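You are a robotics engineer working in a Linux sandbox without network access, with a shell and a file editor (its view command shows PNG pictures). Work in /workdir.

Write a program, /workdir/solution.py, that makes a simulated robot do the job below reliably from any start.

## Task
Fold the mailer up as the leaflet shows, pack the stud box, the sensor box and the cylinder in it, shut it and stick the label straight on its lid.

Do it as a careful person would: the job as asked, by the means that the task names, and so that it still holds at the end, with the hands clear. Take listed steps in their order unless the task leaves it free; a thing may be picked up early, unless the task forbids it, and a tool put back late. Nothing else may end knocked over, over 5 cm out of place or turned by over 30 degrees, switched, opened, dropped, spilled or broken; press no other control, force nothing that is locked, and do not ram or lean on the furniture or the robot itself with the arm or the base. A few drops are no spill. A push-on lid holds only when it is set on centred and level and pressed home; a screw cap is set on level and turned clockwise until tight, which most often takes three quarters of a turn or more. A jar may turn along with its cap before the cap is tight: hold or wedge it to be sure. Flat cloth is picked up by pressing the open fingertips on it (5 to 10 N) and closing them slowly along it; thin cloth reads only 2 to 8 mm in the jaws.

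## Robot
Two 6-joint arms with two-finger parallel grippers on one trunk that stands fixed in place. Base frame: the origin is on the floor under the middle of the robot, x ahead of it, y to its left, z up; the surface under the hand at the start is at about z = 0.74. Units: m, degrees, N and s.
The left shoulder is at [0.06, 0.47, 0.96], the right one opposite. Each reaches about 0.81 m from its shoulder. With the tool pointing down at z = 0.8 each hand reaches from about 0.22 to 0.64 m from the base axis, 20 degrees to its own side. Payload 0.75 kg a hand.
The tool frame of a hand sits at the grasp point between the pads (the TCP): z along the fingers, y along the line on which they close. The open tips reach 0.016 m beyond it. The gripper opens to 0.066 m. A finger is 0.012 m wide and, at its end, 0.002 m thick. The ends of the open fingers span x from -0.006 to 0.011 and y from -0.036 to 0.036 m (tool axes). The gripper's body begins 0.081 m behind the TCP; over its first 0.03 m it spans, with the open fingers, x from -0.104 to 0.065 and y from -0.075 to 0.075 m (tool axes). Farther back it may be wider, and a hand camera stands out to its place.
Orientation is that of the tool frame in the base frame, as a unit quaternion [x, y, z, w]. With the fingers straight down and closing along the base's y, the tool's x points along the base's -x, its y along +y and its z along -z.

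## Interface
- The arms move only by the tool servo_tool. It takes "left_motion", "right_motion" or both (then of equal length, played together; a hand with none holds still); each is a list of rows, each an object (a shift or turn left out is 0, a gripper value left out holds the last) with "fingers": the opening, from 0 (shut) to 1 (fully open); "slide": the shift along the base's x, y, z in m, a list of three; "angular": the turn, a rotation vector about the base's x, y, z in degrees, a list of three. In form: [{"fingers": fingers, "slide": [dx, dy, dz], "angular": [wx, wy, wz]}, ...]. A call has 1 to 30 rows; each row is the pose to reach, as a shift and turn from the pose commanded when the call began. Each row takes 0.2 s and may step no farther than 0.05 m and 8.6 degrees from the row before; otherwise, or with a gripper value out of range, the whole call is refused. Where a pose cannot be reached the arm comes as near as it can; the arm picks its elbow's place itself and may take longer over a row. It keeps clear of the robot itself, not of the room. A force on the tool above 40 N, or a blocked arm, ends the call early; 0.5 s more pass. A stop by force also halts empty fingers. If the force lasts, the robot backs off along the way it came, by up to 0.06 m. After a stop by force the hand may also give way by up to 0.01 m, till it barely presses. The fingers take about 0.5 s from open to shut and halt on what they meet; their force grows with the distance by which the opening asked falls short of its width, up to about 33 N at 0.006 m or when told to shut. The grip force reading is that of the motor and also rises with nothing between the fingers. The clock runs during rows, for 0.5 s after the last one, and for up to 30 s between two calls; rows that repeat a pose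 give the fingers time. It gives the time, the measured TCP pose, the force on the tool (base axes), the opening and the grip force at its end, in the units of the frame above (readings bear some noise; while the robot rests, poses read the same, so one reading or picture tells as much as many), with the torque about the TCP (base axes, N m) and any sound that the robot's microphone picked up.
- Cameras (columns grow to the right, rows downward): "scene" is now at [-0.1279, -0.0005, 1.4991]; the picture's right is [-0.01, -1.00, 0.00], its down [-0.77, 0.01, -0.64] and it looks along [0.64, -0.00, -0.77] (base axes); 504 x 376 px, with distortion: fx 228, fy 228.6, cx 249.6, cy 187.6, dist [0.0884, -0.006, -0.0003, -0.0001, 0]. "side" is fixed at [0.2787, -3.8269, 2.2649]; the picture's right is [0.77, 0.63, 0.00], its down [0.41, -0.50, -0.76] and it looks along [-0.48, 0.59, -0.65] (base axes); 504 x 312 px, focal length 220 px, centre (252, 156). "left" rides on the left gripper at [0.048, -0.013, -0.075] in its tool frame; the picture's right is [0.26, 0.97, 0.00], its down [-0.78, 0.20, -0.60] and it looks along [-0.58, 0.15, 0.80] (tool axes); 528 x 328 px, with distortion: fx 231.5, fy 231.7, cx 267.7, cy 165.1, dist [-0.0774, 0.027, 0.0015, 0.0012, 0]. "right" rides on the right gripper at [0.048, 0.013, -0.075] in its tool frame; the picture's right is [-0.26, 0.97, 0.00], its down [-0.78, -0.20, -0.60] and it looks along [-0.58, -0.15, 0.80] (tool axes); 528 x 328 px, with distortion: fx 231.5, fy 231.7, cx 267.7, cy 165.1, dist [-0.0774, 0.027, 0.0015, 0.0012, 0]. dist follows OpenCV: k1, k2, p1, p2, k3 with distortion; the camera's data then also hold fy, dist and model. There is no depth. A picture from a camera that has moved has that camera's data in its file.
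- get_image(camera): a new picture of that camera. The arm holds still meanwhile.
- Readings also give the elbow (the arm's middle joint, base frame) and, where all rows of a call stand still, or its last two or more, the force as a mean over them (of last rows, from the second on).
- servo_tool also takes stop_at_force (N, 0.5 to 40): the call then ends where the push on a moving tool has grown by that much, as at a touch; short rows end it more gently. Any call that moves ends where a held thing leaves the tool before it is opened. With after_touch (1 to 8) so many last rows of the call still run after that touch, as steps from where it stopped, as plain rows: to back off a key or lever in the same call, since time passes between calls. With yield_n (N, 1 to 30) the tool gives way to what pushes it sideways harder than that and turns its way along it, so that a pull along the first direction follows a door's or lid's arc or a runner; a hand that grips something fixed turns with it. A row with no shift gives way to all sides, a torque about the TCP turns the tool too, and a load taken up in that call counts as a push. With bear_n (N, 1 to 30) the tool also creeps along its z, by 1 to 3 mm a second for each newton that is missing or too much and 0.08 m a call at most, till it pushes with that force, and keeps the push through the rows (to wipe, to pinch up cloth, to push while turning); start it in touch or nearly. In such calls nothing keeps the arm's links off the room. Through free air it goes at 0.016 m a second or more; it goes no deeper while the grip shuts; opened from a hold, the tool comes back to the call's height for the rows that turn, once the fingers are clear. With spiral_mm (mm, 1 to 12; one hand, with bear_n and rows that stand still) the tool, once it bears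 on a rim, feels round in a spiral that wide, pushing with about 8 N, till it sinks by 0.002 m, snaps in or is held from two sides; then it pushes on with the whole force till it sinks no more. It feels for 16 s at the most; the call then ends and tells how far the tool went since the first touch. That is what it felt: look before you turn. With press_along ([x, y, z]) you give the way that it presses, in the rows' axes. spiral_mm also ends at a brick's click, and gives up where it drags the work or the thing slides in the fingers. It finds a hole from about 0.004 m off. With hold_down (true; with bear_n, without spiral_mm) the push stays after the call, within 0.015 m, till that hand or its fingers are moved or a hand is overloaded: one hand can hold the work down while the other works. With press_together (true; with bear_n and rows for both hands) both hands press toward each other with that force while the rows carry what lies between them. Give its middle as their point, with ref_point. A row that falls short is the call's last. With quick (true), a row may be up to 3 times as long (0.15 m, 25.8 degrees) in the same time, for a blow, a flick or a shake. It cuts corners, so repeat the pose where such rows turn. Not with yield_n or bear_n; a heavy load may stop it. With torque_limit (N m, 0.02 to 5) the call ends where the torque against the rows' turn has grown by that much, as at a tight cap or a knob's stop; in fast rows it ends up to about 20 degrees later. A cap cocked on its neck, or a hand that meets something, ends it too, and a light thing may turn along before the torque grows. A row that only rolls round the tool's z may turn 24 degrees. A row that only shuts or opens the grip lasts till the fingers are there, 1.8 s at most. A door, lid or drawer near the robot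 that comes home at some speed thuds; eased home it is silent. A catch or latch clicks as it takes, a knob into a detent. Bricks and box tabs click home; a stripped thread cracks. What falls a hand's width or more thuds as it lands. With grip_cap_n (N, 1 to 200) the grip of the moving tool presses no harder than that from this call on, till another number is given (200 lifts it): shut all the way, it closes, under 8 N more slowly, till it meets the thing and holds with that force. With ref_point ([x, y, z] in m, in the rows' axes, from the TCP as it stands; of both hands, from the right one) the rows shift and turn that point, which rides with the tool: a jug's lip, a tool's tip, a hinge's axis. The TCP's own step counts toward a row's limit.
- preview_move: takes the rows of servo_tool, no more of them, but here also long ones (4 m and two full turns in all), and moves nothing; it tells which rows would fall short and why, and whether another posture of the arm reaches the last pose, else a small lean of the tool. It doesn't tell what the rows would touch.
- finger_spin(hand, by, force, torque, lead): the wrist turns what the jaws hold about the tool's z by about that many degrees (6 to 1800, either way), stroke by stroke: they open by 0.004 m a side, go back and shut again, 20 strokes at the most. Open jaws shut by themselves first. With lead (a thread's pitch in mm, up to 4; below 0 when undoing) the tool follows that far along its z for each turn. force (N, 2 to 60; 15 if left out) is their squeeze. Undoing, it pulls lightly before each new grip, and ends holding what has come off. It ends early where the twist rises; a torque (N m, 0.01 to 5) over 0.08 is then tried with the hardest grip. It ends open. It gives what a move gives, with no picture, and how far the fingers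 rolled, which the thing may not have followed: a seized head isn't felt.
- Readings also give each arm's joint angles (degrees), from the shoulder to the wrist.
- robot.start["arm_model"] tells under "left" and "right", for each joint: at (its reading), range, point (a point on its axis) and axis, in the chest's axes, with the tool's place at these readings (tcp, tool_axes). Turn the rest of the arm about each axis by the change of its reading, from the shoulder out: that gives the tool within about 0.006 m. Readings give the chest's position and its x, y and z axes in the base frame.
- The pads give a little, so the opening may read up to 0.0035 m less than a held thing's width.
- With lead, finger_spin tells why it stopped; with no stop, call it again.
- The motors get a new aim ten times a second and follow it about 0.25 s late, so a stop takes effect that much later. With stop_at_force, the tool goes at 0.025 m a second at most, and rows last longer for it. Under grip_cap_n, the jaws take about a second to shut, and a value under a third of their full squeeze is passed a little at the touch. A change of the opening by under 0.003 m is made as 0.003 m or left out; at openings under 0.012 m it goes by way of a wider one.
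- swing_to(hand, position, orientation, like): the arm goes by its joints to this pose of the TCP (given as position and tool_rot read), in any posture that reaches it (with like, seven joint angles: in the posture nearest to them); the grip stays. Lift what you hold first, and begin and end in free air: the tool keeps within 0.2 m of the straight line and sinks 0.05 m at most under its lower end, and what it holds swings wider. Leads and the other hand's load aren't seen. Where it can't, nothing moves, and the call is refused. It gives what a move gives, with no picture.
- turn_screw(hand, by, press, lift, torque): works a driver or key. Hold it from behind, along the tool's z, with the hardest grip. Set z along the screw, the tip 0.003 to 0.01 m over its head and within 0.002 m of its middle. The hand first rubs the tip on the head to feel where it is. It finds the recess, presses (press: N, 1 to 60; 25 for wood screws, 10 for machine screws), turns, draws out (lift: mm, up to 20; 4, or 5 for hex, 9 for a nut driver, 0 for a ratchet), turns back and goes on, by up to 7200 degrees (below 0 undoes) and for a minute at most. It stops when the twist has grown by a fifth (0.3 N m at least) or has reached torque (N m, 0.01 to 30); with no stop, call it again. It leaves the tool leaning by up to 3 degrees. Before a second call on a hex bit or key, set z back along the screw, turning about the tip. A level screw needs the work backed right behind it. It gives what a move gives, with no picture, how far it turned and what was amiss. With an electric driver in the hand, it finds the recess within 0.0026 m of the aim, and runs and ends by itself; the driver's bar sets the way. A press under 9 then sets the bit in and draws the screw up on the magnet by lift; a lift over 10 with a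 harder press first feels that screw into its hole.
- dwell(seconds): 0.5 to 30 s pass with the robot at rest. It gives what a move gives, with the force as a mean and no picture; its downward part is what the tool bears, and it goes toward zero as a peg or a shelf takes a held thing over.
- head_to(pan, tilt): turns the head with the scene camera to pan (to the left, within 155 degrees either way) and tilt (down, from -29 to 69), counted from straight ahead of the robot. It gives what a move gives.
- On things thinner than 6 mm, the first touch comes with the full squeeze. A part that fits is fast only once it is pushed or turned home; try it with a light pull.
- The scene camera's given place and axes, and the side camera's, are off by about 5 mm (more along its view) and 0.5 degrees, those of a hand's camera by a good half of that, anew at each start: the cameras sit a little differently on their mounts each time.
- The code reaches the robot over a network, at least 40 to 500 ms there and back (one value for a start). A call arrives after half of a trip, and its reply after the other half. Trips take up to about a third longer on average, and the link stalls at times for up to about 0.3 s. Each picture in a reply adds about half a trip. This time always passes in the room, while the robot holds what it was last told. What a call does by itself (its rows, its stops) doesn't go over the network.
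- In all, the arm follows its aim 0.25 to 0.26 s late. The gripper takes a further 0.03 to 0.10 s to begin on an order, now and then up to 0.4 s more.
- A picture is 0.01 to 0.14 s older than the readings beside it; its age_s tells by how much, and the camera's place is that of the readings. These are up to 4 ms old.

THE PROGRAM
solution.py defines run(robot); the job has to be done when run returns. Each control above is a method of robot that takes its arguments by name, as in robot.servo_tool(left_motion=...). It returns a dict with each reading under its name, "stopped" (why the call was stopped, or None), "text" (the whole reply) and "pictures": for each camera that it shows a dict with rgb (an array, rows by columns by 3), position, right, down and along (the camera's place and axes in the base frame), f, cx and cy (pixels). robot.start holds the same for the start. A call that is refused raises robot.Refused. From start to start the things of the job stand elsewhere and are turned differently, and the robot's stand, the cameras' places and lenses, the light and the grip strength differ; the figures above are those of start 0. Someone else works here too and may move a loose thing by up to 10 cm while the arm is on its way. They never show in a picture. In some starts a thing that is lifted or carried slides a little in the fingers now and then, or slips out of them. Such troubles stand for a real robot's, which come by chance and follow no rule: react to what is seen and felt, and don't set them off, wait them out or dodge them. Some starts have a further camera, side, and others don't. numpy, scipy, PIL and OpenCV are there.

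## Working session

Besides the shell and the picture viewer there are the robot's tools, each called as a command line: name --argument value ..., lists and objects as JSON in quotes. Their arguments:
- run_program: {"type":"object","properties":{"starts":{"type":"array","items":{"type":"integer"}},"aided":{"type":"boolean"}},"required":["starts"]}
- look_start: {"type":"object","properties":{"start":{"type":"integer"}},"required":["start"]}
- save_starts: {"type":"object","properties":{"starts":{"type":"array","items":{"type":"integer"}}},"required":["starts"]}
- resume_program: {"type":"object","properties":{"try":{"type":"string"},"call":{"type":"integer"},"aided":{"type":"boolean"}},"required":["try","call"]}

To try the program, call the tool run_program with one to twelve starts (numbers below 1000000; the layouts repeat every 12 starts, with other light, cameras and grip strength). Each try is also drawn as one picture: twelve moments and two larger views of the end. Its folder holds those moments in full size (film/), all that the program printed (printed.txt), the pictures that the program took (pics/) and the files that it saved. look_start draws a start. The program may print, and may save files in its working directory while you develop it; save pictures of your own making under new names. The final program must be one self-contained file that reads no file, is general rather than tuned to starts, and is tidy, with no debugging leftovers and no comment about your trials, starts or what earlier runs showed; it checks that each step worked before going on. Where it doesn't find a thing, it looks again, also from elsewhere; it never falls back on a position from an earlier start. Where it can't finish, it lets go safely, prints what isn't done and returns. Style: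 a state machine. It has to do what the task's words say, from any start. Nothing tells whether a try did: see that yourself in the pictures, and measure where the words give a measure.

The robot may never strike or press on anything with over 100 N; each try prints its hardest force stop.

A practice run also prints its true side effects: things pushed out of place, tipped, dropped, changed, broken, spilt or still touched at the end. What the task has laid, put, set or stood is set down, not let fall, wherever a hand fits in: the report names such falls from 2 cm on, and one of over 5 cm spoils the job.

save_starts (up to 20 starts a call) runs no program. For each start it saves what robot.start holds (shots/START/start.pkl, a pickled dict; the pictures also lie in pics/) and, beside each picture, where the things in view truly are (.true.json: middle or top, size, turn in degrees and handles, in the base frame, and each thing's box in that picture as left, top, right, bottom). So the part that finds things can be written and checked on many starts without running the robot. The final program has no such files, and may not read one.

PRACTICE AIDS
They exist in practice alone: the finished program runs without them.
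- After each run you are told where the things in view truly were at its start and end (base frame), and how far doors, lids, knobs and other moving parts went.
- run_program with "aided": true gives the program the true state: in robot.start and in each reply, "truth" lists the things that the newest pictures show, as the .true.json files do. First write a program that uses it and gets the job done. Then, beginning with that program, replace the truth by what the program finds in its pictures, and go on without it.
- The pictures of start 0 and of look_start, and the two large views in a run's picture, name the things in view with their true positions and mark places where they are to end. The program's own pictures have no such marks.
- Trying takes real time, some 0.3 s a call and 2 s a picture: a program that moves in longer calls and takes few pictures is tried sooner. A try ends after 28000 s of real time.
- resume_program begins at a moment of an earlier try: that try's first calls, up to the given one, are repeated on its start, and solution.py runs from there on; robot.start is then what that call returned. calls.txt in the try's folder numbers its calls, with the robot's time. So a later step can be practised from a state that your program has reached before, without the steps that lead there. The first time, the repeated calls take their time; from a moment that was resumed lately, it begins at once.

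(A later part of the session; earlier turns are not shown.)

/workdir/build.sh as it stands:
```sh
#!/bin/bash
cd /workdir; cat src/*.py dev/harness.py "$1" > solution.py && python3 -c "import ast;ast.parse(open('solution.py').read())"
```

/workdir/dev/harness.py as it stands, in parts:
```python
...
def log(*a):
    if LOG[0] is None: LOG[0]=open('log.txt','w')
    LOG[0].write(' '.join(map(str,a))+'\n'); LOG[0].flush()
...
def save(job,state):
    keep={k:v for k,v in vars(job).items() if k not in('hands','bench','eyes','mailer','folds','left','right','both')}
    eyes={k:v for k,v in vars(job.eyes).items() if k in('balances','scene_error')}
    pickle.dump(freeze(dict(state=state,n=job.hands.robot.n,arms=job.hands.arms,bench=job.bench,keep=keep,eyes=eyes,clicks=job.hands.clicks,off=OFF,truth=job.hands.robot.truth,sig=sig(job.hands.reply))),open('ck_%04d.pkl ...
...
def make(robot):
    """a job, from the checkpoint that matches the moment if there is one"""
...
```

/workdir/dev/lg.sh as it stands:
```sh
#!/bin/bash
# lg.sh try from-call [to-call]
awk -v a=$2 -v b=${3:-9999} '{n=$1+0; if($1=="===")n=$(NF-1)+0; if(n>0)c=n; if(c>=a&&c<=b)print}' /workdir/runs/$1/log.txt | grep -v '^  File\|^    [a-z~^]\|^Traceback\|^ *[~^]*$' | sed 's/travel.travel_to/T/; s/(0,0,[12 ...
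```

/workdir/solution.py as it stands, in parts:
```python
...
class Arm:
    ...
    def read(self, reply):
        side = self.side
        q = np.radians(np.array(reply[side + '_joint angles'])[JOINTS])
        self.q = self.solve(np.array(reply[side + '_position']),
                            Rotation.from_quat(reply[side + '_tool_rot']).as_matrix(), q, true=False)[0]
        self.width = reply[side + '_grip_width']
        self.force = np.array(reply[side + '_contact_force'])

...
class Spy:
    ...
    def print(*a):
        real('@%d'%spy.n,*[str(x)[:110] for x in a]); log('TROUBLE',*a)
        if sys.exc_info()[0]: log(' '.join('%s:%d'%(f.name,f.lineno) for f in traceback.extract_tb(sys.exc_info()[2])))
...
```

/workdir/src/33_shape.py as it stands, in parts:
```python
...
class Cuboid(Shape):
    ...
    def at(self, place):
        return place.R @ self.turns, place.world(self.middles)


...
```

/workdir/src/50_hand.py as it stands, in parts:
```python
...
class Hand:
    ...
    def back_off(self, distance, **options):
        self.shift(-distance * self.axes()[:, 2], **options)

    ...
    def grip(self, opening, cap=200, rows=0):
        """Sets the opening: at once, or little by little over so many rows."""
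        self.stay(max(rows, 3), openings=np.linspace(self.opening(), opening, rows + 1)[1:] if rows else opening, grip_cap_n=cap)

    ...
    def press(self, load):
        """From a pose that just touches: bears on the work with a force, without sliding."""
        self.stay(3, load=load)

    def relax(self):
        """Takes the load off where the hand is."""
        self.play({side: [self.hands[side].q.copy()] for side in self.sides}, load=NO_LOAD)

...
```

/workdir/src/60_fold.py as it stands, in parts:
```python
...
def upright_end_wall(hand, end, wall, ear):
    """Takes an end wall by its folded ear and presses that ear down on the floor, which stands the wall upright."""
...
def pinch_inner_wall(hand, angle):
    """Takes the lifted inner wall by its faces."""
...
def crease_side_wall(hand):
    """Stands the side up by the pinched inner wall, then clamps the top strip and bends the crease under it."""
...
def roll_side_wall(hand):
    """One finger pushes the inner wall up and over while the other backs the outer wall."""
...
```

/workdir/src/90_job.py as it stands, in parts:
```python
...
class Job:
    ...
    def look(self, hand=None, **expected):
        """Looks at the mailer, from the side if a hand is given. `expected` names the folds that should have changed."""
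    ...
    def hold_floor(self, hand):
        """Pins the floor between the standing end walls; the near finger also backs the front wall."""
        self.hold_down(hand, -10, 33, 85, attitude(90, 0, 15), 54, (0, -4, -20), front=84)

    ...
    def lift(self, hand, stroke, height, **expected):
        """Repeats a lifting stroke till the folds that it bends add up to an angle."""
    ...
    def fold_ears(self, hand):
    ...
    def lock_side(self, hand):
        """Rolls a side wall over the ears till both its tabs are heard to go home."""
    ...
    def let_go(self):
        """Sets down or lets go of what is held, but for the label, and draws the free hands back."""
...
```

```bash
cd /workdir; cat > dev/locks.sh <<'E'
#!/bin/bash
for r in "$@"; do echo "## $r"; grep -E "roll_side_wall.sweep|squeeze_side_wall|wipe_side_wall|heard|=== .* lock|lock_side|seat_side|TROUBLE|upright_end_wall " runs/$r/log.txt | grep -v "relax\|lock_side.roll" | sed 's/_side_wall//g; s/lock_side.//; s/upright_end_wall/up/' | cut -c1-${W:-130} | head -${N:-40}; done
E
chmod +x dev/locks.sh; N=24 dev/locks.sh 088_start108 088_start100 088_start109 084_start1 084_start7
```

```text
## 088_start108
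=== left lock call 310 t=555
317 left_lock.up m(1,1,1,a0,t0)  | r(-28,-98,39)e(3,1,-1)f(-3,-4,2)w36
320 left_lock.up m(-0,4,2,a-1,t0) fr=91 | r(-21,-95,31)e(2,0,-2)f(-3,-4,8)w2
335 left_lock.up m(1,0,1,a0,t0)  | r(37,-104,46)e(-1,-4,3)f(-6,-8,2)w36
338 left_lock.up m(3,3,2,a0,t0) ba=92 | r(23,-95,40)e(-0,-0,8)f(5,8,5)w2
344 roll.sweep m(2,0,1,a-0,t0) Lbe=90 Lfe=90 Li=80 Lo=90 Lt=66 | l(4,85,35)e(4,1,5)f(-3,5,4)w32
345 squeeze.sweep m(2,0,1,a-0,t0) Li=83 Lt=69 | l(4,83,20)e(4,0,3)f(-3,6,5)w35
346 squeeze.sweep m(1,-3,2,a1,t0) Li=107 Lt=73 | l(1,94,17)e(1,-1,0)f(3,-5,1)w8
347 wipe.grip m(1,-3,1,a1,t0)  | l(2,96,18)e(2,1,1)f(2,-2,-1)w30
348 wipe m(1,-3,1,a1,t0)  | l(1,96,27)e(1,1,-1)f(1,-3,-4)w30
352 wipe.grip m(1,-3,1,a1,t0)  | l(-0,94,29)e(-0,1,-0)f(1,-1,5)w8
353 wipe.grip m(1,-3,1,a1,t0)  | l(-0,94,29)e(-0,1,-0)f(0,-1,6)w9
354 wipe m(-0,-1,1,a-0,t0) Li=102 Lt=79 | l(-2,96,6)e(-2,1,-2)f(2,-2,9)w9
356 wipe.grip m(-0,-1,1,a-0,t0)  | l(-4,97,4)e(-1,1,-2)f(2,-1,6)w30
357 wipe m(-0,-1,1,a-0,t0)  | l(0,97,25)e(0,2,-3)f(-2,0,-3)w30
361 wipe.grip m(-0,-3,2,a1,t0)  | l(-1,94,28)e(0,0,0)f(-1,3,1)w9
362 wipe.grip m(-0,-3,2,a1,t0)  | l(-1,94,28)e(1,0,0)f(-1,3,1)w9
   [363] heard: click, click
363 wipe m(1,-2,1,a-0,t0) Li=99 Lt=81 | l(-0,95,9)e(-0,0,1)f(1,-3,9)w9
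365 seat.grip m(-0,-1,2,a-0,t0)  | l(-1,97,9)e(-1,2,0)f(4,-4,-3)w30
366 seat m(-0,-1,2,a-0,t0)  | l(1,97,85)e(1,2,0)f(1,-0,-3)w30
367 seat m(-0,-1,1,a-0,t0)  | l(1,94,81)e(1,1,1)f(-5,4,0)w20
369 seat m(-0,-1,1,a-0,t0)  | l(-2,93,68)e(-2,0,2)f(2,-1,2)w20
370 seat.press m(-0,-1,1,a-0,t0)  | l(-2,93,67)e(-2,0,1)f(2,-2,16)w20
## 088_start100
=== left lock call 264 t=494
271 left_lock.up m(1,1,1,a1,t0)  | r(-31,-100,40)e(1,-0,1)f(-3,-5,2)w36
274 left_lock.up m(1,5,2,a-0,t0) fr=92 | r(-22,-94,32)e(1,1,-1)f(-5,-4,8)w2
289 left_lock.up m(1,1,1,a0,t0)  | r(37,-99,46)e(2,1,5)f(1,1,2)w36
292 left_lock.up m(4,7,2,a-1,t0) ba=91 | r(23,-94,36)e(-0,1,4)f(5,6,4)w2
299 roll.sweep m(-2,-1,1,a1,t0) Lbe=90 Lfe=90 Li=78 Lo=89 Lt=73 | l(2,85,32)e(2,1,2)f(-2,2,3)w31 r(21,-100,36)e(-2,0,4)f(-1,-2,1)w
300 squeeze.sweep m(-2,0,1,a1,t0) Lt=78 | l(-1,83,16)e(-1,0,-1)f(-3,2,3)w34
301 squeeze.sweep m(-1,-1,2,a1,t0) Li=111 Lt=69 | l(-1,95,15)e(-1,0,-2)f(4,-5,-2)w9
302 wipe.grip m(-2,-1,2,a1,t0) Li=102 Lt=67 | l(-1,95,15)e(-1,-0,-2)f(-0,0,1)w30
303 wipe m(1,2,3,a-0,t1) Li=99 Lt=64 Rbe=87 | l(-1,95,26)e(-1,-0,-2)f(3,-3,-4)w30
306 wipe.grip m(6,2,3,a-2,t1) Li=113 Lt=67 | l(2,97,29)e(2,2,1)f(1,-1,0)w9
307 wipe.grip m(6,2,3,a-2,t1)  | l(2,97,30)e(2,1,1)f(0,-1,0)w9
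308 wipe m(5,2,1,a-1,t0)  | l(-0,97,7)e(-0,2,-1)f(1,-1,8)w9
310 wipe.grip m(5,3,2,a-2,t0) Li=104 | l(1,98,6)e(1,1,-1)f(-0,-2,0)w30
311 wipe m(9,7,3,a-5,t1) Li=98 Lt=58 Rbe=82 | l(1,94,27)e(1,-1,-1)f(-1,0,1)w30
313 wipe.grip m(12,3,2,a-5,t0) Li=115 Lt=65 | l(0,99,29)e(0,4,-0)f(1,-1,-2)w9
314 wipe.grip m(11,3,2,a-5,t0)  | l(-0,99,29)e(-0,4,-1)f(2,-1,-2)w10
315 wipe m(11,2,1,a-4,t0) Li=112 Lt=68 | l(0,99,7)e(0,4,-1)f(-3,4,9)w10
317 squeeze.sweep m(12,4,4,a-5,t1) Li=99 Lt=58 | l(-1,89,14)e(-1,6,-3)f(-1,4,-4)w35
318 squeeze.sweep m(12,4,4,a-5,t1) Li=112 Lt=62 | l(0,99,15)e(0,4,-2)f(4,-3,0)w16
319 wipe.grip m(12,7,3,a-6,t1) Li=103 | l(0,99,15)e(0,4,-2)f(3,-3,-2)w30
320 wipe m(15,9,4,a-8,t1) Li=100 Lt=58 Rbe=79 | l(0,99,27)e(0,4,-1)f(1,-1,-4)w30
322 wipe.grip m(19,-2,3,a-6,t1) Li=115 Lt=65 Rbe=85 | l(1,96,30)e(1,-0,2)f(-1,4,-3)w10
323 wipe.grip m(19,-2,4,a-6,t1)  | l(1,96,30)e(1,-1,2)f(-2,6,-3)w10
## 088_start109
TROUBLE make room: the stud box is not where it was
=== left lock call 279 t=510
287 left_lock.up m(-1,1,1,a-1,t0)  | r(-30,-101,39)e(1,-2,-0)f(-3,-4,1)w36
290 left_lock.up m(-3,1,2,a0,t0) fr=92 | r(-22,-95,33)e(1,-0,0)f(-3,-4,9)w2
305 left_lock.up m(0,-0,1,a0,t0)  | r(40,-98,46)e(1,3,3)f(1,1,1)w36
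308 left_lock.up m(8,9,3,a-4,t1) ba=92 Rbe=86 | r(25,-91,39)e(2,4,7)f(4,6,4)w2
315 roll.sweep m(-0,-2,1,a-1,t0) Lbe=90 Lfe=90 Li=80 Lo=90 Lt=68 | l(2,84,32)e(2,1,2)f(-1,3,4)w32 r(22,-101,40)e(1,2,7)f(-0,0,1)w2
316 squeeze.sweep m(-1,-2,1,a-1,t0) Lo=88 Lt=74 | l(-1,84,16)e(-1,1,-1)f(-2,2,3)w36
317 squeeze.sweep m(0,-3,2,a0,t0) Li=111 Lo=90 Lt=69 | l(-0,95,16)e(-0,-0,-1)f(3,-3,-0)w8
318 wipe.grip m(0,-3,2,a0,t0) Li=101 Lt=66 | l(-0,95,16)e(-0,0,-1)f(3,-3,-2)w30
319 wipe m(1,0,3,a-1,t1) Lt=64 | l(-2,97,25)e(-2,2,-3)f(2,-1,-3)w30
323 wipe.grip m(4,-2,2,a-2,t0) Li=113 Lt=67 | l(-0,97,27)e(-0,1,-2)f(-3,3,0)w9
324 wipe.grip m(4,-2,2,a-2,t0)  | l(-0,97,26)e(-0,1,-2)f(-3,3,1)w9
325 wipe m(5,-3,1,a-2,t0) Li=107 Lt=73 | l(-2,96,4)e(-2,1,-4)f(0,1,6)w10
327 wipe.grip m(5,-4,1,a-2,t0)  | l(-1,99,4)e(0,2,-0)f(-4,3,3)w30
328 wipe m(4,-3,2,a-2,t0)  | l(-0,95,27)e(-0,-0,-1)f(3,-2,-3)w30
329 wipe.grip m(3,-3,2,a-1,t0)  | l(-2,95,27)e(-2,0,0)f(2,-2,0)w8
330 wipe.grip m(3,-3,2,a-1,t0)  | l(-2,95,28)e(-2,0,0)f(4,-2,0)w9
331 wipe m(4,-4,1,a-2,t0) Li=104 Lt=76 | l(-1,96,8)e(-1,1,0)f(3,-1,10)w9
333 squeeze.sweep m(4,-3,2,a-2,t0)  | l(-1,83,17)e(-1,-0,-0)f(-2,2,-1)w36
334 squeeze.sweep m(3,-3,2,a-2,t0)  | l(-0,96,16)e(-0,1,-1)f(4,-3,-0)w10
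335 wipe.grip m(3,-3,2,a-1,t0) Lt=74 | l(-0,95,16)e(-0,0,-1)f(5,-3,-1)w30
336 wipe m(3,-3,2,a-1,t0)  | l(-2,98,26)e(-2,3,-2)f(0,0,-3)w30
340 wipe.grip m(4,-3,3,a-2,t1) Li=106 | l(-0,95,30)e(1,0,2)f(-1,2,-0)w9
## 084_start1
=== left lock call 258 t=444
269 left_lock.up m(0,0,1,a0,t0)  | r(-31,-97,41)e(1,1,2)f(-3,-5,2)w36
272 left_lock.up m(-2,3,2,a1,t0) fr=91 | r(-23,-94,33)e(0,1,1)f(-4,-4,10)w2
287 left_lock.up m(0,0,1,a0,t0)  | r(39,-100,47)e(1,1,4)f(1,1,2)w36
290 left_lock.up m(4,5,2,a-2,t1) ba=91 | r(24,-94,37)e(1,1,4)f(5,6,4)w2
296 roll.sweep m(0,-1,1,a-1,t0) Lbe=90 Lfe=90 Li=46 Lo=90 Lt=99 | l(3,85,32)e(3,1,2)f(-3,5,4)w32
297 squeeze.sweep m(0,-1,1,a-1,t0) Li=50 | l(3,83,20)e(3,-0,3)f(-3,5,5)w36
298 squeeze.sweep m(0,-4,1,a0,t0) Li=110 Lt=70 | l(3,93,22)e(4,-2,5)f(4,-4,0)w8
299 wipe.grip m(0,-4,2,a0,t0)  | l(2,94,21)e(2,-1,4)f(3,-3,-2)w30
300 wipe m(0,-4,2,a0,t0)  | l(1,96,27)e(1,1,-1)f(2,-1,-2)w30
302 wipe.grip m(-1,-3,2,a0,t0)  | l(-1,94,30)e(0,-1,1)f(0,1,-1)w9
   [303] heard: click, click
303 wipe m(1,-4,1,a-1,t0) Li=100 Lt=80 | l(5,93,21)e(5,-2,13)f(-7,5,26)w9
305 seat.grip m(0,-4,2,a-1,t0)  | l(6,94,23)e(0,0,1)f(-0,-1,-2)w29
306 seat m(0,-3,2,a-1,t0)  | l(-1,95,84)e(-1,0,-1)f(-0,0,-3)w29
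307 seat m(0,-3,2,a-1,t0)  | l(-1,93,78)e(-1,-0,-2)f(-5,4,-1)w19
311 seat m(-1,-3,1,a-1,t0)  | l(1,93,67)e(1,-0,2)f(1,-1,8)w20
312 seat.press m(-1,-3,1,a-1,t0) Li=93 Lt=87 | l(1,93,66)e(1,-0,0)f(2,-2,16)w20
314 seat.let_go m(-1,-3,2,a-1,t0)  | l(0,93,106)e(-0,0,-0)f(-1,0,-3)w19
=== right lock call 361 t=612
364 roll.sweep m(0,0,1,a0,t0) Rbe=90 Ri=44 Ro=90 Rt=99 | r(3,-84,35)e(3,0,5)f(-3,-7,3)w33
365 squeeze.sweep m(1,2,1,a1,t0) Ri=50 | r(2,-81,21)e(2,2,4)f(-1,-2,3)w36
366 squeeze.sweep m(1,3,1,a1,t0) Ri=109 Rt=71 | r(3,-93,24)e(3,2,7)f(5,8,1)w8
367 wipe.grip m(1,3,1,a1,t0) Ri=101 Rt=78 | r(2,-94,23)e(2,1,6)f(2,5,-1)w30
## 084_start7
=== left lock call 253 t=441
264 left_lock.up m(0,0,1,a0,t0)  | r(-32,-99,42)e(-0,-1,2)f(-3,-6,2)w36
267 left_lock.up m(-2,4,2,a1,t0) fr=91 | r(-24,-96,33)e(-1,-1,1)f(-4,-4,9)w2
281 left_lock.up m(0,0,1,a0,t0)  | r(39,-101,48)e(2,0,5)f(1,2,2)w36
284 left_lock.up m(4,7,2,a-2,t0) ba=91 | r(25,-95,37)e(2,0,5)f(4,6,6)w2
290 roll.sweep m(0,0,1,a0,t0) Lbe=90 Lfe=90 Li=50 Lo=90 Lt=97 Rbe=87 | l(1,83,32)e(1,-0,2)f(-4,3,4)w32
291 squeeze.sweep m(0,0,1,a0,t0) Li=54 | l(2,82,20)e(2,-1,3)f(-3,5,4)w35
292 squeeze.sweep m(1,-3,1,a0,t0) Li=108 Lt=72 | l(2,92,22)e(2,-3,5)f(3,-4,0)w8
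293 wipe.grip m(0,-3,2,a0,t0) Lt=70 | l(2,92,22)e(2,-3,5)f(2,-3,-1)w30
294 wipe m(0,-3,2,a0,t0)  | l(-1,95,26)e(-1,0,-2)f(2,-1,-3)w30
296 wipe.grip m(-2,1,2,a0,t0)  | l(-1,95,29)e(-1,-0,1)f(0,-1,-0)w9
   [297] heard: click, click
297 wipe m(-1,-0,1,a-1,t0) Li=98 Lt=83 | l(3,95,11)e(3,-0,3)f(-2,3,10)w10
299 seat.grip m(1,1,2,a-1,t0)  | l(6,95,12)e(3,-0,1)f(1,-1,-2)w30
300 seat m(1,1,2,a-1,t0)  | l(1,95,85)e(1,-0,-0)f(0,0,-3)w30
301 seat m(-0,1,2,a-1,t0)  | l(2,92,83)e(2,-1,3)f(-3,5,1)w20
305 seat m(0,0,1,a-1,t0)  | l(-0,92,68)e(-0,-1,2)f(-0,-1,9)w20
306 seat.press m(0,0,1,a-1,t0) Li=91 Lt=89 | l(-0,91,67)e(-0,-2,1)f(-0,1,14)w20
308 seat.let_go m(0,0,2,a-1,t0)  | l(-1,91,107)e(-1,-0,-1)f(-1,1,-3)w20
=== right lock call 360 t=614
363 roll.sweep m(1,-0,1,a0,t0) Rbe=90 Rfe=90 Ri=46 Ro=90 Rt=98 | r(6,-87,35)e(6,-3,5)f(-3,-10,4)w31
364 squeeze.sweep m(1,-0,1,a0,t0) Ri=49 | r(6,-85,24)e(6,-2,7)f(-3,-10,7)w35
365 squeeze.sweep m(2,2,1,a0,t0) Ri=110 Rt=70 | r(7,-96,25)e(7,-1,8)f(5,6,4)w8
366 wipe.grip m(2,2,1,a0,t0)  | r(4,-96,23)e(4,-1,6)f(3,4,-1)w30
```

```bash
cd /workdir; for r in 084_start1 084_start7 084_start3 088_start108 088_start100 088_start109 088_start103; do echo "## $r"; grep -E "crease_side_wall|pinch_inner_wall.sweep|lift_inner_wall m" runs/$r/log.txt | head -10 | sed 's/_side_wall//g; s/crease_side.//' | cut -c1-130; done; diff <(sed -n '/^def crease_side_wall/,/^def squeeze/p' runs/084_start1/solution.py) <(sed -n '/^def crease_side_wall/,/^def squeeze/p' solution.py)
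```

```text
## 084_start1
239 lift_inner_wall m(0,0,1,a0,t0) Li=25 Lo=0 Lt=3 | l(0,204,69)e(0,1,-0)f(4,-2,-2)w42
247 pinch_inner_wall.sweep m(-1,2,1,a0,t0) Li=50 Lo=4 Lt=12 | l(0,184,32)e(0,1,-1)f(1,2,-1)w2
248 crease m(-2,3,2,a0,t0) Lbe=90 Lfe=90 Li=3 Lo=90 Lt=-2 | l(-1,102,100)e(-1,4,-5)f(-5,7,-2)w2
249 crease.grip m(-1,3,2,a0,t0) Li=5 | l(-1,101,100)e(-1,3,-5)f(-1,4,-2)w3
250 crease m(-1,3,1,a0,t0) Lbe=94 Lfe=96 Li=8 | l(-2,101,58)e(-2,3,-5)f(2,1,4)w4
251 crease.grip m(-1,3,1,a0,t0)  | l(-2,101,58)e(-2,3,-5)f(0,2,8)w2
252 crease m(1,1,1,a-1,t0) Lbe=81 Lfe=86 Li=3 Lo=53 Lt=26 | l(2,141,55)e(2,2,5)f(0,3,6)w2
253 crease.grip m(1,1,1,a-1,t0) Li=13 Lo=44 | l(2,138,55)e(2,-0,5)f(2,-1,-1)w44
254 crease.back_off m(1,1,1,a-1,t0)  | l(-19,155,131)e(-1,1,-0)f(2,-2,-3)w44
342 lift_inner_wall m(1,2,1,a0,t0) Ri=25 Rt=3 | r(-0,-204,67)e(-0,-1,-2)f(3,3,-2)w42
## 084_start7
234 lift_inner_wall m(0,-1,1,a0,t0) Li=30 Lo=0 Lt=1 | l(-2,202,65)e(-2,-1,-4)f(4,-3,-3)w42
242 pinch_inner_wall.sweep m(0,1,1,a0,t0) Li=55 Lt=8 | l(0,181,33)e(0,-1,-1)f(0,-0,-2)w2
243 crease m(0,1,2,a0,t0) Lbe=89 Lfe=89 Li=6 Lo=89 Lt=-4 | l(-1,99,104)e(-1,1,-2)f(-6,6,-2)w2
244 crease.grip m(0,1,1,a0,t0) Li=8 | l(-1,99,104)e(-1,0,-2)f(-5,5,-1)w3
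245 crease m(0,1,1,a0,t0) Li=12 | l(-2,99,57)e(-2,1,-6)f(0,0,5)w3
246 crease.grip m(0,1,1,a0,t0)  | l(-2,99,57)e(-2,1,-6)f(-1,2,4)w2
247 crease m(0,0,1,a-1,t0) Lbe=82 Lfe=86 Li=3 Lo=49 Lt=30 | l(1,140,53)e(1,1,3)f(-1,1,4)w2
248 crease.grip m(0,0,1,a-1,t0) Li=15 Lo=42 | l(2,138,53)e(2,-0,3)f(2,-0,-1)w44
249 crease.back_off m(0,0,1,a-1,t0)  | l(-18,154,129)e(-0,1,-3)f(1,-1,-2)w44
338 lift_inner_wall m(1,2,1,a0,t0) Ri=28 Ro=-0 Rt=1 | r(-1,-203,67)e(-1,-0,-2)f(4,5,-3)w42
## 084_start3
241 lift_inner_wall m(1,0,1,a0,t0) Li=25 Lo=0 Lt=4 | l(0,204,67)e(1,1,-1)f(5,-2,-2)w42
249 pinch_inner_wall.sweep m(-1,2,1,a0,t0) Li=48 Lo=4 Lt=12 | l(0,183,34)e(1,-0,1)f(0,0,-3)w2
250 crease m(-1,2,3,a0,t1) Lbe=89 Lfe=89 Li=3 Lo=89 Lt=-1 | l(-0,101,103)e(-0,3,-2)f(-4,6,-4)w2
251 crease.grip m(-1,2,3,a0,t1)  | l(-0,101,103)e(-0,3,-2)f(-4,5,-3)w3
252 crease m(-1,2,1,a0,t0) Li=8 | l(-3,101,59)e(-3,3,-4)f(-1,3,4)w3
253 crease.grip m(-1,2,1,a0,t0)  | l(-3,101,59)e(-3,3,-4)f(0,3,6)w2
254 crease m(1,1,1,a-1,t0) Lbe=82 Lfe=86 Li=4 Lo=52 Lt=26 | l(2,139,54)e(2,1,4)f(2,1,1)w2
255 crease.grip m(1,1,1,a-1,t0) Li=14 Lo=44 | l(2,138,54)e(2,-0,4)f(2,-2,-1)w44
256 crease.back_off m(1,1,1,a-1,t0)  | l(-18,154,131)e(-0,1,-1)f(3,-0,-2)w44
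344 lift_inner_wall m(1,2,1,a0,t0) Ri=41 Rt=1 | r(-2,-204,68)e(-2,-1,-0)f(4,4,-3)w42
## 088_start108
274 lift.lift_inner_wall m(1,-1,1,a-0,t0)  | l(1,203,70)e(1,0,1)f(4,-1,-3)w42
288 lift.lift_inner_wall m(-1,0,1,a-0,t0) Li=34 Lo=0 Lt=1 | l(0,203,68)e(0,-0,-0)f(3,-2,-2)w42
297 pinch_inner_wall.sweep m(-0,1,1,a-0,t0) Li=55 Lo=3 Lt=7 | l(1,184,33)e(1,1,0)f(-1,1,-2)w2
298 crease m(-2,2,1,a1,t0) Lbe=89 Lfe=89 Li=5 Lo=89 Lt=-3 | l(1,102,103)e(1,4,-2)f(-3,6,-2)w2
299 crease.grip m(-2,2,2,a1,t0) Li=8 | l(1,102,103)e(1,3,-2)f(-1,5,-3)w3
300 crease m(-2,2,1,a1,t0) Lbe=94 Lfe=98 Lo=92 | l(-1,100,59)e(-1,2,-4)f(1,1,5)w3
301 crease.grip m(-2,2,1,a1,t0)  | l(-1,100,59)e(-1,2,-4)f(-0,1,11)w2
302 crease m(-0,1,1,a-0,t0) Lbe=82 Lfe=86 Li=4 Lo=53 Lt=25 | l(3,139,54)e(3,1,5)f(1,1,4)w2
303 crease.grip m(-0,1,1,a-0,t0) Li=17 Lo=42 | l(3,139,55)e(3,-0,5)f(3,-2,-2)w44
304 crease.back_off m(-0,1,1,a-0,t0)  | l(-17,154,133)e(1,0,1)f(3,-2,-2)w44
## 088_start100
240 lift.lift_inner_wall m(-1,1,1,a1,t0) Li=7 Lo=0 Lt=18 | l(1,204,65)e(1,1,-3)f(5,-3,-3)w42
251 pinch_inner_wall.sweep m(-1,1,1,a1,t0) Li=21 Lo=4 Lt=38 | l(0,182,34)e(0,-1,1)f(-2,1,-2)w3
252 crease m(-2,1,3,a1,t1) Lbe=88 Li=0 Lo=85 Lt=8 | l(1,102,103)e(1,4,-3)f(-2,6,-4)w3
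253 crease.grip m(-3,1,3,a1,t1)  | l(1,102,103)e(1,4,-2)f(-2,5,-4)w3
254 crease m(-3,1,1,a2,t0) Lbe=94 Lfe=95 Lo=91 Lt=5 | l(0,99,62)e(0,0,-1)f(2,1,6)w4
255 crease.grip m(-3,1,1,a2,t0) Lfe=98 Li=3 Lt=0 | l(0,98,62)e(0,0,-1)f(1,0,14)w2
256 crease m(-1,0,1,a1,t0) Lbe=80 Lfe=86 Lo=51 Lt=29 | l(2,140,54)e(2,1,4)f(1,1,3)w2
257 crease.grip m(-1,0,1,a1,t0) Lo=44 | l(2,139,54)e(2,0,4)f(2,-2,-1)w44
258 crease.back_off m(-1,0,1,a1,t0)  | l(-18,155,129)e(-0,2,-3)f(0,0,-3)w44
## 088_start109
258 lift.lift_inner_wall m(-0,-1,1,a-1,t0) Li=26 Lo=0 Lt=0 | l(1,203,69)e(1,0,-0)f(5,-2,-2)w42
266 pinch_inner_wall.sweep m(-1,1,1,a-1,t0) Li=52 Lo=4 Lt=9 | l(-0,183,32)e(-0,0,-1)f(-1,2,-2)w2
267 crease m(-1,2,2,a-1,t1) Lbe=89 Lfe=89 Li=6 Lo=89 Lt=-4 | l(-2,102,101)e(-2,4,-4)f(-3,7,-4)w2
268 crease.grip m(-1,2,3,a-1,t1)  | l(-2,101,102)e(-2,3,-4)f(-3,5,-4)w3
269 crease m(-1,1,1,a-1,t0) Lbe=93 Lfe=97 Li=8 Lo=92 | l(-2,100,59)e(-2,2,-4)f(-1,2,6)w3
270 crease.grip m(-1,1,1,a-1,t0)  | l(-2,100,59)e(-2,2,-4)f(-2,4,8)w2
271 crease m(1,-0,1,a-2,t0) Lbe=82 Lfe=86 Li=4 Lo=52 Lt=26 | l(3,140,54)e(3,2,4)f(1,1,4)w2
272 crease.grip m(1,-0,1,a-2,t0) Li=15 Lo=44 | l(2,139,53)e(2,0,4)f(2,-2,-0)w44
273 crease.back_off m(1,-0,1,a-2,t0)  | l(-19,155,131)e(-1,2,-1)f(1,-0,-2)w44
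## 088_start103
238 lift.lift_inner_wall m(0,2,1,a1,t0) Li=11 Lo=0 Lt=16 | l(0,202,67)e(0,-1,-1)f(3,-2,-2)w42
246 pinch_inner_wall.sweep m(0,3,1,a0,t0) Li=28 Lt=33 | l(2,182,34)e(2,-1,0)f(1,0,-2)w3
247 crease m(-1,3,2,a1,t0) Lbe=88 Lfe=89 Li=0 Lo=87 Lt=5 | l(1,103,102)e(1,4,-3)f(-4,5,-3)w2
248 crease.grip m(-1,3,2,a1,t0)  | l(1,102,102)e(1,4,-3)f(-4,6,-4)w2
249 crease m(-1,3,1,a1,t0) Lbe=91 Lo=90 | l(-0,101,60)e(-0,3,-3)f(0,2,5)w3
250 crease.grip m(-1,3,1,a1,t0) Li=3 Lt=3 | l(-0,101,60)e(-0,3,-3)f(-1,2,8)w2
251 crease m(1,2,1,a0,t0) Lbe=82 Lfe=86 Lo=50 Lt=29 | l(3,141,53)e(3,2,3)f(1,0,2)w2
252 crease.grip m(1,2,1,a0,t0) Lo=43 | l(3,140,53)e(3,1,3)f(1,-1,-1)w45
253 crease.back_off m(1,2,1,a0,t0)  | l(-16,154,131)e(2,1,-1)f(3,-2,-3)w45
543 lift.lift_inner_wall m(-0,3,1,a2,t0) Ri=40 Rt=1 | r(0,-201,69)e(0,1,-0)f(5,5,-1)w42
```

```bash
cd /workdir; W=170 dev/lg.sh 084_start1 254 298; W=170 dev/lg.sh 088_start108 338 345; grep -n "def lock_side" -A25 runs/084_start1/solution.py | head -50
```

```text
254 crease_side_wall.back_off m(1,1,1,a-1,t0)  | l(-19,155,131)e(-1,1,-0)f(2,-2,-3)w44
255 T m(1,1,1,a-1,t0)  | l(-0,225,152)e(-0,0,2)f(-2,0,-3)w44
258 SEE Lo,Lt,Li m(1,1,1,a-1,t0)  | l(-0,225,152)e(-0,0,2)f(-2,0,-3)w44
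=== left lock call 258 t=444
259 let_go.relax m  | r(-9,-35,5)e(0,0,1)f(2,5,1)w54
260 left_lock.let_go m  | r(-7,-36,85)e(2,-1,1)f(1,2,-2)w54
261 T m  | r(1,-226,150)e(1,-1,0)f(4,4,-1)w54
264 SEE fr,Rfe m  | r(1,-226,150)e(1,-1,0)f(4,4,-1)w54
265 T m  | r(-42,-100,91)e(1,-1,2)f(-2,-3,1)w36
269 left_lock.upright_end_wall m  | r(-31,-97,41)e(1,1,2)f(-3,-5,2)w36
270 upright_end_wall.sweep m(-1,1,2,a0,t0) Rfe=90 | r(-30,-95,41)e(1,0,1)f(-2,-6,1)w2
271 upright_end_wall.grip m(-1,1,2,a0,t0)  | r(-30,-95,41)e(1,0,1)f(-2,-5,1)w2
272 left_lock.upright_end_wall m(-2,3,2,a1,t0) fr=91 | r(-23,-94,33)e(0,1,1)f(-4,-4,10)w2
275 SEE fr,Rfe m(-2,3,2,a1,t0)  | r(-23,-94,33)e(0,1,1)f(-4,-4,10)w2
276 left_lock.relax m  | r(-22,-96,34)e(1,1,1)f(-5,-5,0)w2
277 left_lock.grip m Rfe=84 | r(-21,-96,32)e(1,1,-1)f(1,2,1)w30
278 left_lock.back_off m  | r(-21,-96,84)e(1,1,1)f(0,-0,-4)w30
279 T m  | r(0,-225,150)e(0,0,-0)f(5,3,-1)w30
282 SEE ba,Rbe m  | r(0,-225,150)e(0,0,-0)f(5,3,-1)w30
283 T m  | r(35,-100,94)e(0,1,2)f(-5,-7,-1)w36
287 left_lock.upright_end_wall m  | r(39,-100,47)e(1,1,4)f(1,1,2)w36
288 upright_end_wall.sweep m(2,5,2,a-1,t0) Rbe=88 | r(39,-94,47)e(1,1,4)f(-2,-4,2)w2
289 upright_end_wall.grip m(2,5,2,a-1,t0)  | r(39,-94,47)e(1,1,4)f(-2,-3,3)w2
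290 left_lock.upright_end_wall m(4,5,2,a-2,t1) ba=91 | r(24,-94,37)e(1,1,4)f(5,6,4)w2
293 SEE ba,Rbe m(4,5,2,a-2,t1)  | r(24,-94,37)e(1,1,4)f(5,6,4)w2
294 T m  | l(3,198,136)e(2,0,4)f(3,-0,0)w20
295 lock_side.roll_side_wall m(-1,-0,2,a0,t0) Lo=42 | l(0,192,71)e(-1,-1,-1)f(2,-0,2)w20
296 roll_side_wall.sweep m(0,-1,1,a-1,t0) Lbe=90 Lfe=90 Li=46 Lo=90 Lt=99 | l(3,85,32)e(3,1,2)f(-3,5,4)w32
297 squeeze_side_wall.sweep m(0,-1,1,a-1,t0) Li=50 | l(3,83,20)e(3,-0,3)f(-3,5,5)w36
298 squeeze_side_wall.sweep m(0,-4,1,a0,t0) Li=110 Lt=70 | l(3,93,22)e(4,-2,5)f(4,-4,0)w8
338 left_lock.upright_end_wall m(3,3,2,a0,t0) ba=92 | r(23,-95,40)e(-0,-0,8)f(5,8,5)w2
341 SEE (0.4175, 0.0786, -2.5) ba:91 !Rfe:154/84 Rbe:88 ; m(1,1,2,a1,t0)  | 
342 T m(1,1,2,a-0,t0)  | l(0,197,129)e(-1,-0,-3)f(2,-1,1)w20
343 lock_side.roll_side_wall m(1,1,2,a-0,t0) Lo=40 | l(2,192,72)e(1,-1,0)f(2,-0,1)w20
344 roll_side_wall.sweep m(2,0,1,a-0,t0) Lbe=90 Lfe=90 Li=80 Lo=90 Lt=66 | l(4,85,35)e(4,1,5)f(-3,5,4)w32
345 squeeze_side_wall.sweep m(2,0,1,a-0,t0) Li=83 Lt=69 | l(4,83,20)e(4,0,3)f(-3,6,5)w35
1516:    def lock_side(self, hand):
1517-        clicks = self.hands.clicks
1518-        roll_side_wall(hand)
1519-        squeeze_side_wall(hand)
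1520-        for _ in range(4):
1521-            wipe_side_wall(hand)
1522-            if self.hands.clicks >= clicks + 2:
1523-                break
1524-        seat_side_wall(hand)
1525-        self.look(hand, **{hand.side + ' ' + part: 90 for part in ('outer', 'top', 'inner', 'front ear', 'back ear')})
1526-        if self.hands.clicks < clicks + 2:
1527-            raise Trouble('the %s wall did not lock' % hand.side)
1528-
1529-    def right_ears(self):
1530-        self.pin_floor(self.left)
1531-        self.fold_ears(self.right)
1532-        self.left.let_go([0, 0, 80])
1533-        self.left.travel(*WATCH)
1534-        return 'left side'
1535-
1536-    def left_side(self):
1537-        self.pin_floor(self.right)
1538-        self.fold_ears(self.left)
1539-        self.crease_side(self.left, self.right)
1540-        return 'left lock'
1541-
```

```bash
cd /workdir; for d in runs/0[78]*; do grep -H -E "roll_side_wall.sweep" $d/log.txt 2>/dev/null | head -3| sed 's/runs.//; s/.log.txt//; s/roll_side_wall.sweep//; s/[LR][bf]e=[0-9]* //g' | cut -c1-120; done
```

```text
077_start4:289  m(-1,-1,1,a0,t0) Li=47 Lo=90 Lt=98 | l(2,82,34)e(2,-2,4)f(-3,3,4)w32
077_start4:361  m(0,0,1,a0,t0) Ri=68 Ro=90 Rt=76 | r(4,-86,35)e(4,-2,5)f(-4,-9,4)w32
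084_start0:292  m(-1,-1,1,a0,t0) Li=49 Lo=90 Lt=95 | l(4,84,35)e(4,0,5)f(-3,4,5)w32
084_start0:364  m(1,1,2,a0,t0) Ri=46 Ro=90 Rt=98 | l(-0,96,34)e(-1,2,-1)f(-0,0,0)w8 r(7,-85,35)e(7,-1,5)f(0,-2,5)w32
084_start1:296  m(0,-1,1,a-1,t0) Li=46 Lo=90 Lt=99 | l(3,85,32)e(3,1,2)f(-3,5,4)w32
084_start1:364  m(0,0,1,a0,t0) Ri=44 Ro=90 Rt=99 | r(3,-84,35)e(3,0,5)f(-3,-7,3)w33
084_start3:297  m(0,-2,1,a0,t0) Li=46 Lo=90 Lt=98 | l(1,82,33)e(1,-2,3)f(-2,3,1)w34
084_start3:367  m(0,0,1,a0,t0) Ri=69 Ro=90 Rt=79 | r(5,-85,35)e(5,-1,5)f(-3,-9,4)w31
084_start5:263  m(-1,0,1,a0,t0) Li=47 Lo=89 Lt=97 | l(2,83,33)e(2,-1,3)f(-2,3,4)w32
084_start7:290  m(0,0,1,a0,t0) Li=50 Lo=90 Lt=97 | l(1,83,32)e(1,-0,2)f(-4,3,4)w32
084_start7:363  m(1,-0,1,a0,t0) Ri=46 Ro=90 Rt=98 | r(6,-87,35)e(6,-3,5)f(-3,-10,4)w31
088_start100:299  m(-2,-1,1,a1,t0) Li=78 Lo=89 Lt=73 | l(2,85,32)e(2,1,2)f(-2,2,3)w31 r(21,-100,36)e(-2,0,4)f(-1,-2,1)w2
088_start100:379  m(5,-6,1,a0,t0) Li=62 Lo=53 Lt=57 | l(18,82,67)e(18,-1,37)f(-12,16,32)w35
088_start100:436  m(8,-8,1,a0,t0) Li=37 Lo=47 Lt=82 | l(19,90,63)e(19,7,33)f(-12,18,33)w38
088_start101:276  m(-2,1,1,a0,t0) Li=79 Lo=90 Lt=66 | l(5,85,35)e(5,1,5)f(-2,6,6)w33
088_start101:357  m(3,-4,1,a-1,t0) Li=60 Lo=54 Lt=58 | l(18,87,65)e(18,3,35)f(-12,17,33)w35
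088_start101:416  m(5,-6,1,a-1,t0) Li=89 Lo=57 | l(17,87,68)e(0,0,-0)f(1,-1,6)w33 r(28,-103,33)e(4,-5,0)f(-3,-3,3)w2
088_start102:302  m(1,1,1,a-0,t0) Li=82 Lo=90 Lt=68 | l(3,86,32)e(3,2,2)f(-2,4,3)w31 r(24,-97,34)e(-0,-1,2)f(-1,-2,0)w2
088_start102:387  m(4,1,1,a-1,t0) Li=67 Lo=78 Lt=53 | l(15,78,69)e(15,-6,39)f(-11,11,31)w33
088_start102:441  m(6,-2,1,a-2,t0) Li=5 Lo=78 Lt=97 | l(15,85,69)e(-0,0,0)f(1,-1,7)w33 r(25,-100,33)e(0,-3,0)f(-0,-4,2)w
088_start103:295  m(-1,3,1,a-0,t0) Li=79 Lo=90 Lt=69 | l(6,86,34)e(6,3,4)f(-1,5,4)w32
088_start103:378  m(7,-7,1,a0,t0) Li=89 Lo=58 Lt=30 | l(19,87,68)e(-0,-0,0)f(1,-0,6)w32 r(29,-105,36)e(6,-6,3)f(0,-1,3)w
088_start103:432  m(8,-4,1,a-0,t0) Li=76 Lo=57 Lt=43 | l(17,91,68)e(0,0,0)f(1,0,7)w32 r(28,-104,31)e(5,-5,-1)f(-0,0,2)w2
088_start108:344  m(2,0,1,a-0,t0) Li=80 Lo=90 Lt=66 | l(4,85,35)e(4,1,5)f(-3,5,4)w32
088_start108:444  m(1,1,1,a-0,t0) Ri=70 Ro=90 Rt=76 | l(-0,97,35)e(1,-1,0)f(-2,1,3)w9 r(5,-86,33)e(5,-2,3)f(-2,-7,4)w32
088_start108:500  m(2,1,1,a-0,t0) Rt=72 | r(5,-85,34)e(5,-1,4)f(-4,-12,4)w33
088_start109:315  m(-0,-2,1,a-1,t0) Li=80 Lo=90 Lt=68 | l(2,84,32)e(2,1,2)f(-1,3,4)w32 r(22,-101,40)e(1,2,7)f(-0,0,1)w2
088_start109:402  m(1,-2,1,a-0,t0)  | l(2,85,31)e(2,1,1)f(-2,4,0)w32
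088_start109:487  m(1,-0,1,a-0,t0)  | l(1,86,31)e(1,2,1)f(-3,4,2)w34
```

```bash
cd /workdir; python3 - <<'E'
import ast,difflib
def fs(p):
    s=open(p).read(); t=ast.parse(s); o={}
    for n in t.body:
        if isinstance(n,ast.FunctionDef): o[n.name]=ast.unparse(n)
        elif isinstance(n,ast.ClassDef):
            for m in n.body:
                if isinstance(m,ast.FunctionDef): o[n.name+'.'+m.name]=ast.unparse(m)
        elif isinstance(n,ast.Assign): o[ast.unparse(n.targets[0])]=ast.unparse(n)
    return o
a,b=fs('runs/084_start1/solution.py'),fs('solution.py')
ch=[k for k in a if k in b and a[k]!=b[k]]; print(ch)
for k in ch:
    if not k.startswith(('Job','Eyes','View','Shape','make','drive','save','tell','dump','Spy','run','freeze')): print('\n'.join(l[:200] for l in difflib.unified_diff(a[k].split('\n'),b[k].split('\n'),lineterm='',n=0) if not l.startswith(('---','+++','@@'))))
E
```

```text
['Place.__init__', 'Place.shifted', 'Arm.__init__', 'FEEDER', 'Bench.__init__', 'Bench.blocks', 'View.__init__', 'View.sample', 'fit_camera', 'fit_mount', 'pinch_lid', 'raise_back_wall', 'push_front_wall', 'wipe_side_wall', 'distance_to_blank', 'swing_lid', 'LabelGrasp.taking', 'LabelGrasp.laying', 'label_goal', 'Job.__init__', 'Job.look', 'Job.take_item', 'Job.release_item', 'Job.survey', 'Job.make_room', 'Job.square_up', 'Job.back_wall', 'Job.move_up', 'Job.front_wall', 'Job.fold_ears', 'Job.crease_side', 'Job.lock_side', 'Job.right_ears', 'Job.left_side', 'Job.left_lock', 'Job.right_side', 'Job.pack', 'Job.flap', 'Job.wings', 'Job.shut', 'Job.finish', 'Job.recover', 'Job.step', 'log', 'Spy.__getattr__', 'dump', 'freeze', 'thaw', 'save', 'make', 'drive', 'run']
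-def __init__(self, x, y, angle):
-    self.x, self.y, self.angle = (x, y, angle)
-    self.origin, self.R = (np.array([x, y, TABLE]), rot('z', angle))
+def __init__(self, x, y, angle, rise=0.0):
+    self.x, self.y, self.angle, self.rise = (x, y, angle, rise)
+    self.origin, self.R = (np.array([x, y, TABLE + rise]), rot('z', angle))
-def shifted(self, dx, dy, turn):
-    return Place(self.x + dx, self.y + dy, self.angle + turn)
+def shifted(self, dx, dy, turn, dz=0.0):
+    return Place(self.x + dx, self.y + dy, self.angle + turn, self.rise + dz)
-    self.cargo = np.zeros((0, 4))
+    self.cargo = NO_CARGO
-FEEDER = ((-14.3, 103.7), (-60, 60), (0, 75))
+FEEDER = ((-14.3, 103.7), (-60, 60), (-FEEDER_HEIGHT, 0))
+    self.locked = set()
-        blocks['label'] = block(self.label.place, ((-38, 38), (-50, 50), (74, 76)))
+        blocks['label'] = block(self.label.place, ((-38, 38), (-50, 50), (-1, 1)))
-def fit_camera(view, place, search):
-    """The true pose of a hand camera from the flat blank, its information matrix and the rim points seen."""
-    c, R = view.camera
-    if search:
-        card, pivot = (cv2.GaussianBlur(cardness(view), (0, 0), 3), view.arm.pose(view.q)[0])
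-        best = np.zeros(3)
+def fit_camera(view, frames, rough):
+    """Where a camera was, from the mailer at a known place; with the weights of that pose and how well it fits."""
+    view, colour = (copy.copy(view), view.colour('card'))
+    if rough and view.arm:
+        (c, R), wrist, best = (view.camera, view.arm.pose(view.q)[0], np.zeros(3))
+
+        def swung(turn):
+            return (wrist + spin(turn) @ (c - wrist), spin(turn) @ R)
-            best = max(grid, key=lambda v: blank_match(view, card, place, (pivot + spin(v) @ (c - pivot), spin(v) @ R)))
-        c, R = (pivot + spin(best) @ (c - pivot), spin(best) @ R)
-    for radius in (14, 10, 6, 4, 3, 2, 2) if search else (6, 4, 2, 2):
-        points, uv, n, offset = blank_edges(view, place, (c, R), radius)
-        if len(points) < 25:
-            return ((c, R), np.zeros((6, 6)), 0)
-        J = np.array([((view.project(points, (c + e[:3], spin(e[3:]) @ R)) - uv) * n).sum(1) / 1e-05 for e in np.eye(6) * 1e-05]).T
-        x, A = robust_step(J, offset, max(0.7, radius / 4), np.diag([10000.0] * 3 + [300] * 3) * (3 if radius > 6 else 0.2))
-        c, R = (c + x[:3], spin(x[3:]) @ R)
-    return ((c, R), A, int(np.sum(np.abs(offset - J @ x) < 1.0)))
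+            best = max(grid, key=lambda turn: MAILER.match(frames, view, colour, swung(turn)))
+        view.camera = swung(best)
+    _, (change,), information = MAILER.fit(lambda _: frames, [], [], [view], (14, 10, 6, 4, 3, 2) if rough else (6, 4, 2, 2), play=[0.02] * 3 + [0.08] * 3)
+    camera = nudged(view.camera, change)
+    spread = np.linalg.inv(information + np.eye(6)) + np.diag([0.0007 ** 2] * 3 + [0.002 ** 2] * 3) * (1 if view.arm else 0.1)
+    return (camera, np.linalg.inv(np.linalg.cholesky(spread)), MAILER.match(frames, view, colour, camera))
-    view, side = (views[0], views[0].arm.side)
+    view, side = (views[0], views[0].name)
-        profile = np.nan_to_num(view.sample(gray, uv[:, None] + s[None, :, None] * n[:, None]))
+        profile = view.sample(gray, uv[:, None] + s[None, :, None] * n[:, None])
-def pinch_lid(hand, lid):
+def pinch_lid(hand, back, lid):
-    hand.travel(*at_lid(0, lid, 235, 165, 70, steep=35, tilt=30), 66)
-    hand.go(at_lid(0, lid, 230, 150, 10, steep=35, tilt=30), at_lid(0, lid, 205, 105, 10, steep=35, tilt=30), at_lid(8, 52, 205, 100, 25, steep=45, tilt=15), at_lid(15, 62, 203, 86, 15))
+    low, raised = ({'steep': 35, 'tilt': np.interp(back + lid, [35, 70], [30, 10])}, max(back, 15))
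+    hand.travel(*at_lid(back, lid, 235, 165, 70, **low), 66)
+    hand.go(at_lid(back, lid, 230, 150, 10, **low), at_lid(back, lid, 205, 105, 10, **low), at_lid(raised - 7, 67 - raised, 205, 100, 25, steep=45, tilt=15), at_lid(raised, 77 - raised, 203, 86, 15))
-    hand.go(*[(polar(BACK_FOOT, AHEAD, radius, angle), lid_axes(slope)) for angle, radius, slope in ((62, 148, 72), (66, 155, 55), (70, 155, 45), (74, 151, 40), (82, 140, 42))], speed=80)
-    hand.go(at_lid(110, -60, twist=10), at_lid(128, -68, twist=5), at_lid(138, -72), speed=80)
+    hand.go(*[(polar(BACK_FOOT, AHEAD, radius, angle), lid_axes(slope)) for angle, radius, slope in ((62, 148, 72), (66, 162, 60), (69, 162, 48), (72, 159, 42), (76, 152, 40), (82, 140, 42))], speed=
-def push_front_wall(hand, *steps, push=0.0):
-    """Moves a fingertip round the front wall's crease, through (radius, angle) steps."""
+def push_front_wall(hand):
+    """Bends the lifted front wall as far as its ears allow, with a fingertip that goes round its crease."""
-    hand.sweep(*[touch(*step) for step in steps], speed=80, load=strut(-AHEAD, [a for _, a in steps], 0, push))
+
+    def sweep(*steps, push=0.0):
+        hand.sweep(*[touch(*step) for step in steps], speed=80, load=strut(-AHEAD, [a for _, a in steps], 0, push))
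+    hand.travel(*touch(90, 45))
+    sweep((90, 35), (76, 12), (60, 20))
+    sweep(*[(55, a) for a in range(30, 135, 12)], push=2.5)
+    sweep((55, 138), (55, 146), (55, 151), push=11)
+    hand.hands.dwell(10)
+    sweep((55, 140), (55, 120), (58, 90), (62, 60), (85, 60), (110, 70))
-    hand.grip(0, cap=6, rows=6)
+    hand.grip(0, rows=5)
+    hand.grip(0, cap=6)
-    return min((-cv2.pointPolygonTest(BLANK, (float(x), float(y)), True) for x, y, _ in mailer.local(outline(name, place))))
+    points = mailer.local(outline(name, place))
+    return min((-cv2.pointPolygonTest(np.float32(panel[3]), (x, y), True) for panel in PANELS.values() for x, y, _ in points))
-    hand.sweep(*[wedge(*step) for step in ((lid, 75, 14), (-35, 85, 16), (-20, 95, 17), (0, 108, 17), (20, 116, 17), (35, 116, 17), (50, 116, 17), (60, 116, 17), (71, 112, 17))], speed=100)
+    steps = ((-35, 85, 16), (-20, 95, 17), (0, 108, 17), (20, 116, 17), (35, 116, 17), (50, 116, 17), (60, 116, 17), (71, 112, 17))
+    hand.sweep(wedge(lid, 75, 14), *[wedge(max(angle, lid), flap, depth) for angle, flap, depth in steps], speed=100)
-    return [self.step(75, back=42), self.step(75), self.step(135)]
+    return [self.step(0, back=42), self.step(0), self.step(60)]
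-    return [self.step(LID_TOP + height, pitch, back) for height, pitch, back in ((80, 10, 0), (45, 8, -4), (32, 8, -4), (22, 10, -2), (13, 14, 0), (5, 24, 0), (16, 24, 27), (55, 24, 75))]
+    return [self.step(height, pitch, back) for height, pitch, back in ((80, 10, 0), (45, 8, -4), (32, 8, -4), (22, 10, -2), (13, 14, 0), (5, 24, 0), (16, 24, 27), (55, 24, 75))]
-    return Place(*mailer.world([*LABEL_GOAL, 0])[:2], mailer.angle)
+    return Place(*mailer.world([*LABEL_GOAL, 0])[:2], mailer.angle, mailer.rise + LID_TOP * MM)
-    print(*a, file=LOG[0], flush=True)
+    LOG[0].write(' '.join(map(str, a)) + '\n')
+    LOG[0].flush()
-    if isinstance(o, list):
-        return [thaw(v) for v in o]
+    if isinstance(o, (list, tuple)):
+        return type(o)((thaw(v) for v in o))
```

```bash
cd /workdir
cat > dev/e30.py <<'E'
RESUME=[('088_start101',188)]
def stepwise(hand):
    go,sweep=hand.go,hand.sweep
    hand.go=lambda *s,**k:[go(x,**k) for x in s]
    hand.sweep=lambda *s,**k:[sweep(x,**k) for x in s]
def run(robot):
    job,state=make(robot); hand,holder=job.left,job.right
    job.hold_floor(holder); job.fold_ears(hand)
    job.lift(hand, lift_inner_wall, 22, **{'left top': 18, 'left inner': 14})
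    holder.press([0, 0, -8])
    pinch_inner_wall(hand, job.folds['left top'] + job.folds['left inner'])
    save(job,'x'); print('ck',job.hands.robot.n)
    h=hand.at(hand.thing); stepwise(h)
    crease_side_wall(h)
    job.look(hand, left_outer=45, left_top=35, left_inner=15)
    job.right.let_go([0, 0, 80])
    for end in ('front', 'back'):
        ear = 'right %s ear' % end
        job.look(job.right, **{end: job.folds[end], ear: job.folds[ear]})
        upright_end_wall(job.right, end, job.folds[end], job.folds[ear])
        job.look(**{end: 90, ear: 90})
        if end == 'back':
            save(job,'x'); print('ck',job.hands.robot.n)
            roll_side_wall(h); return
        job.right.relax(); job.right.grip(30); job.right.back_off(50)
E
./build.sh dev/e30.py; grep -n "^ *188\|^188" runs/088_start101/calls.txt | head -3
```

```text
188:188 344.1 s servo_tool
```

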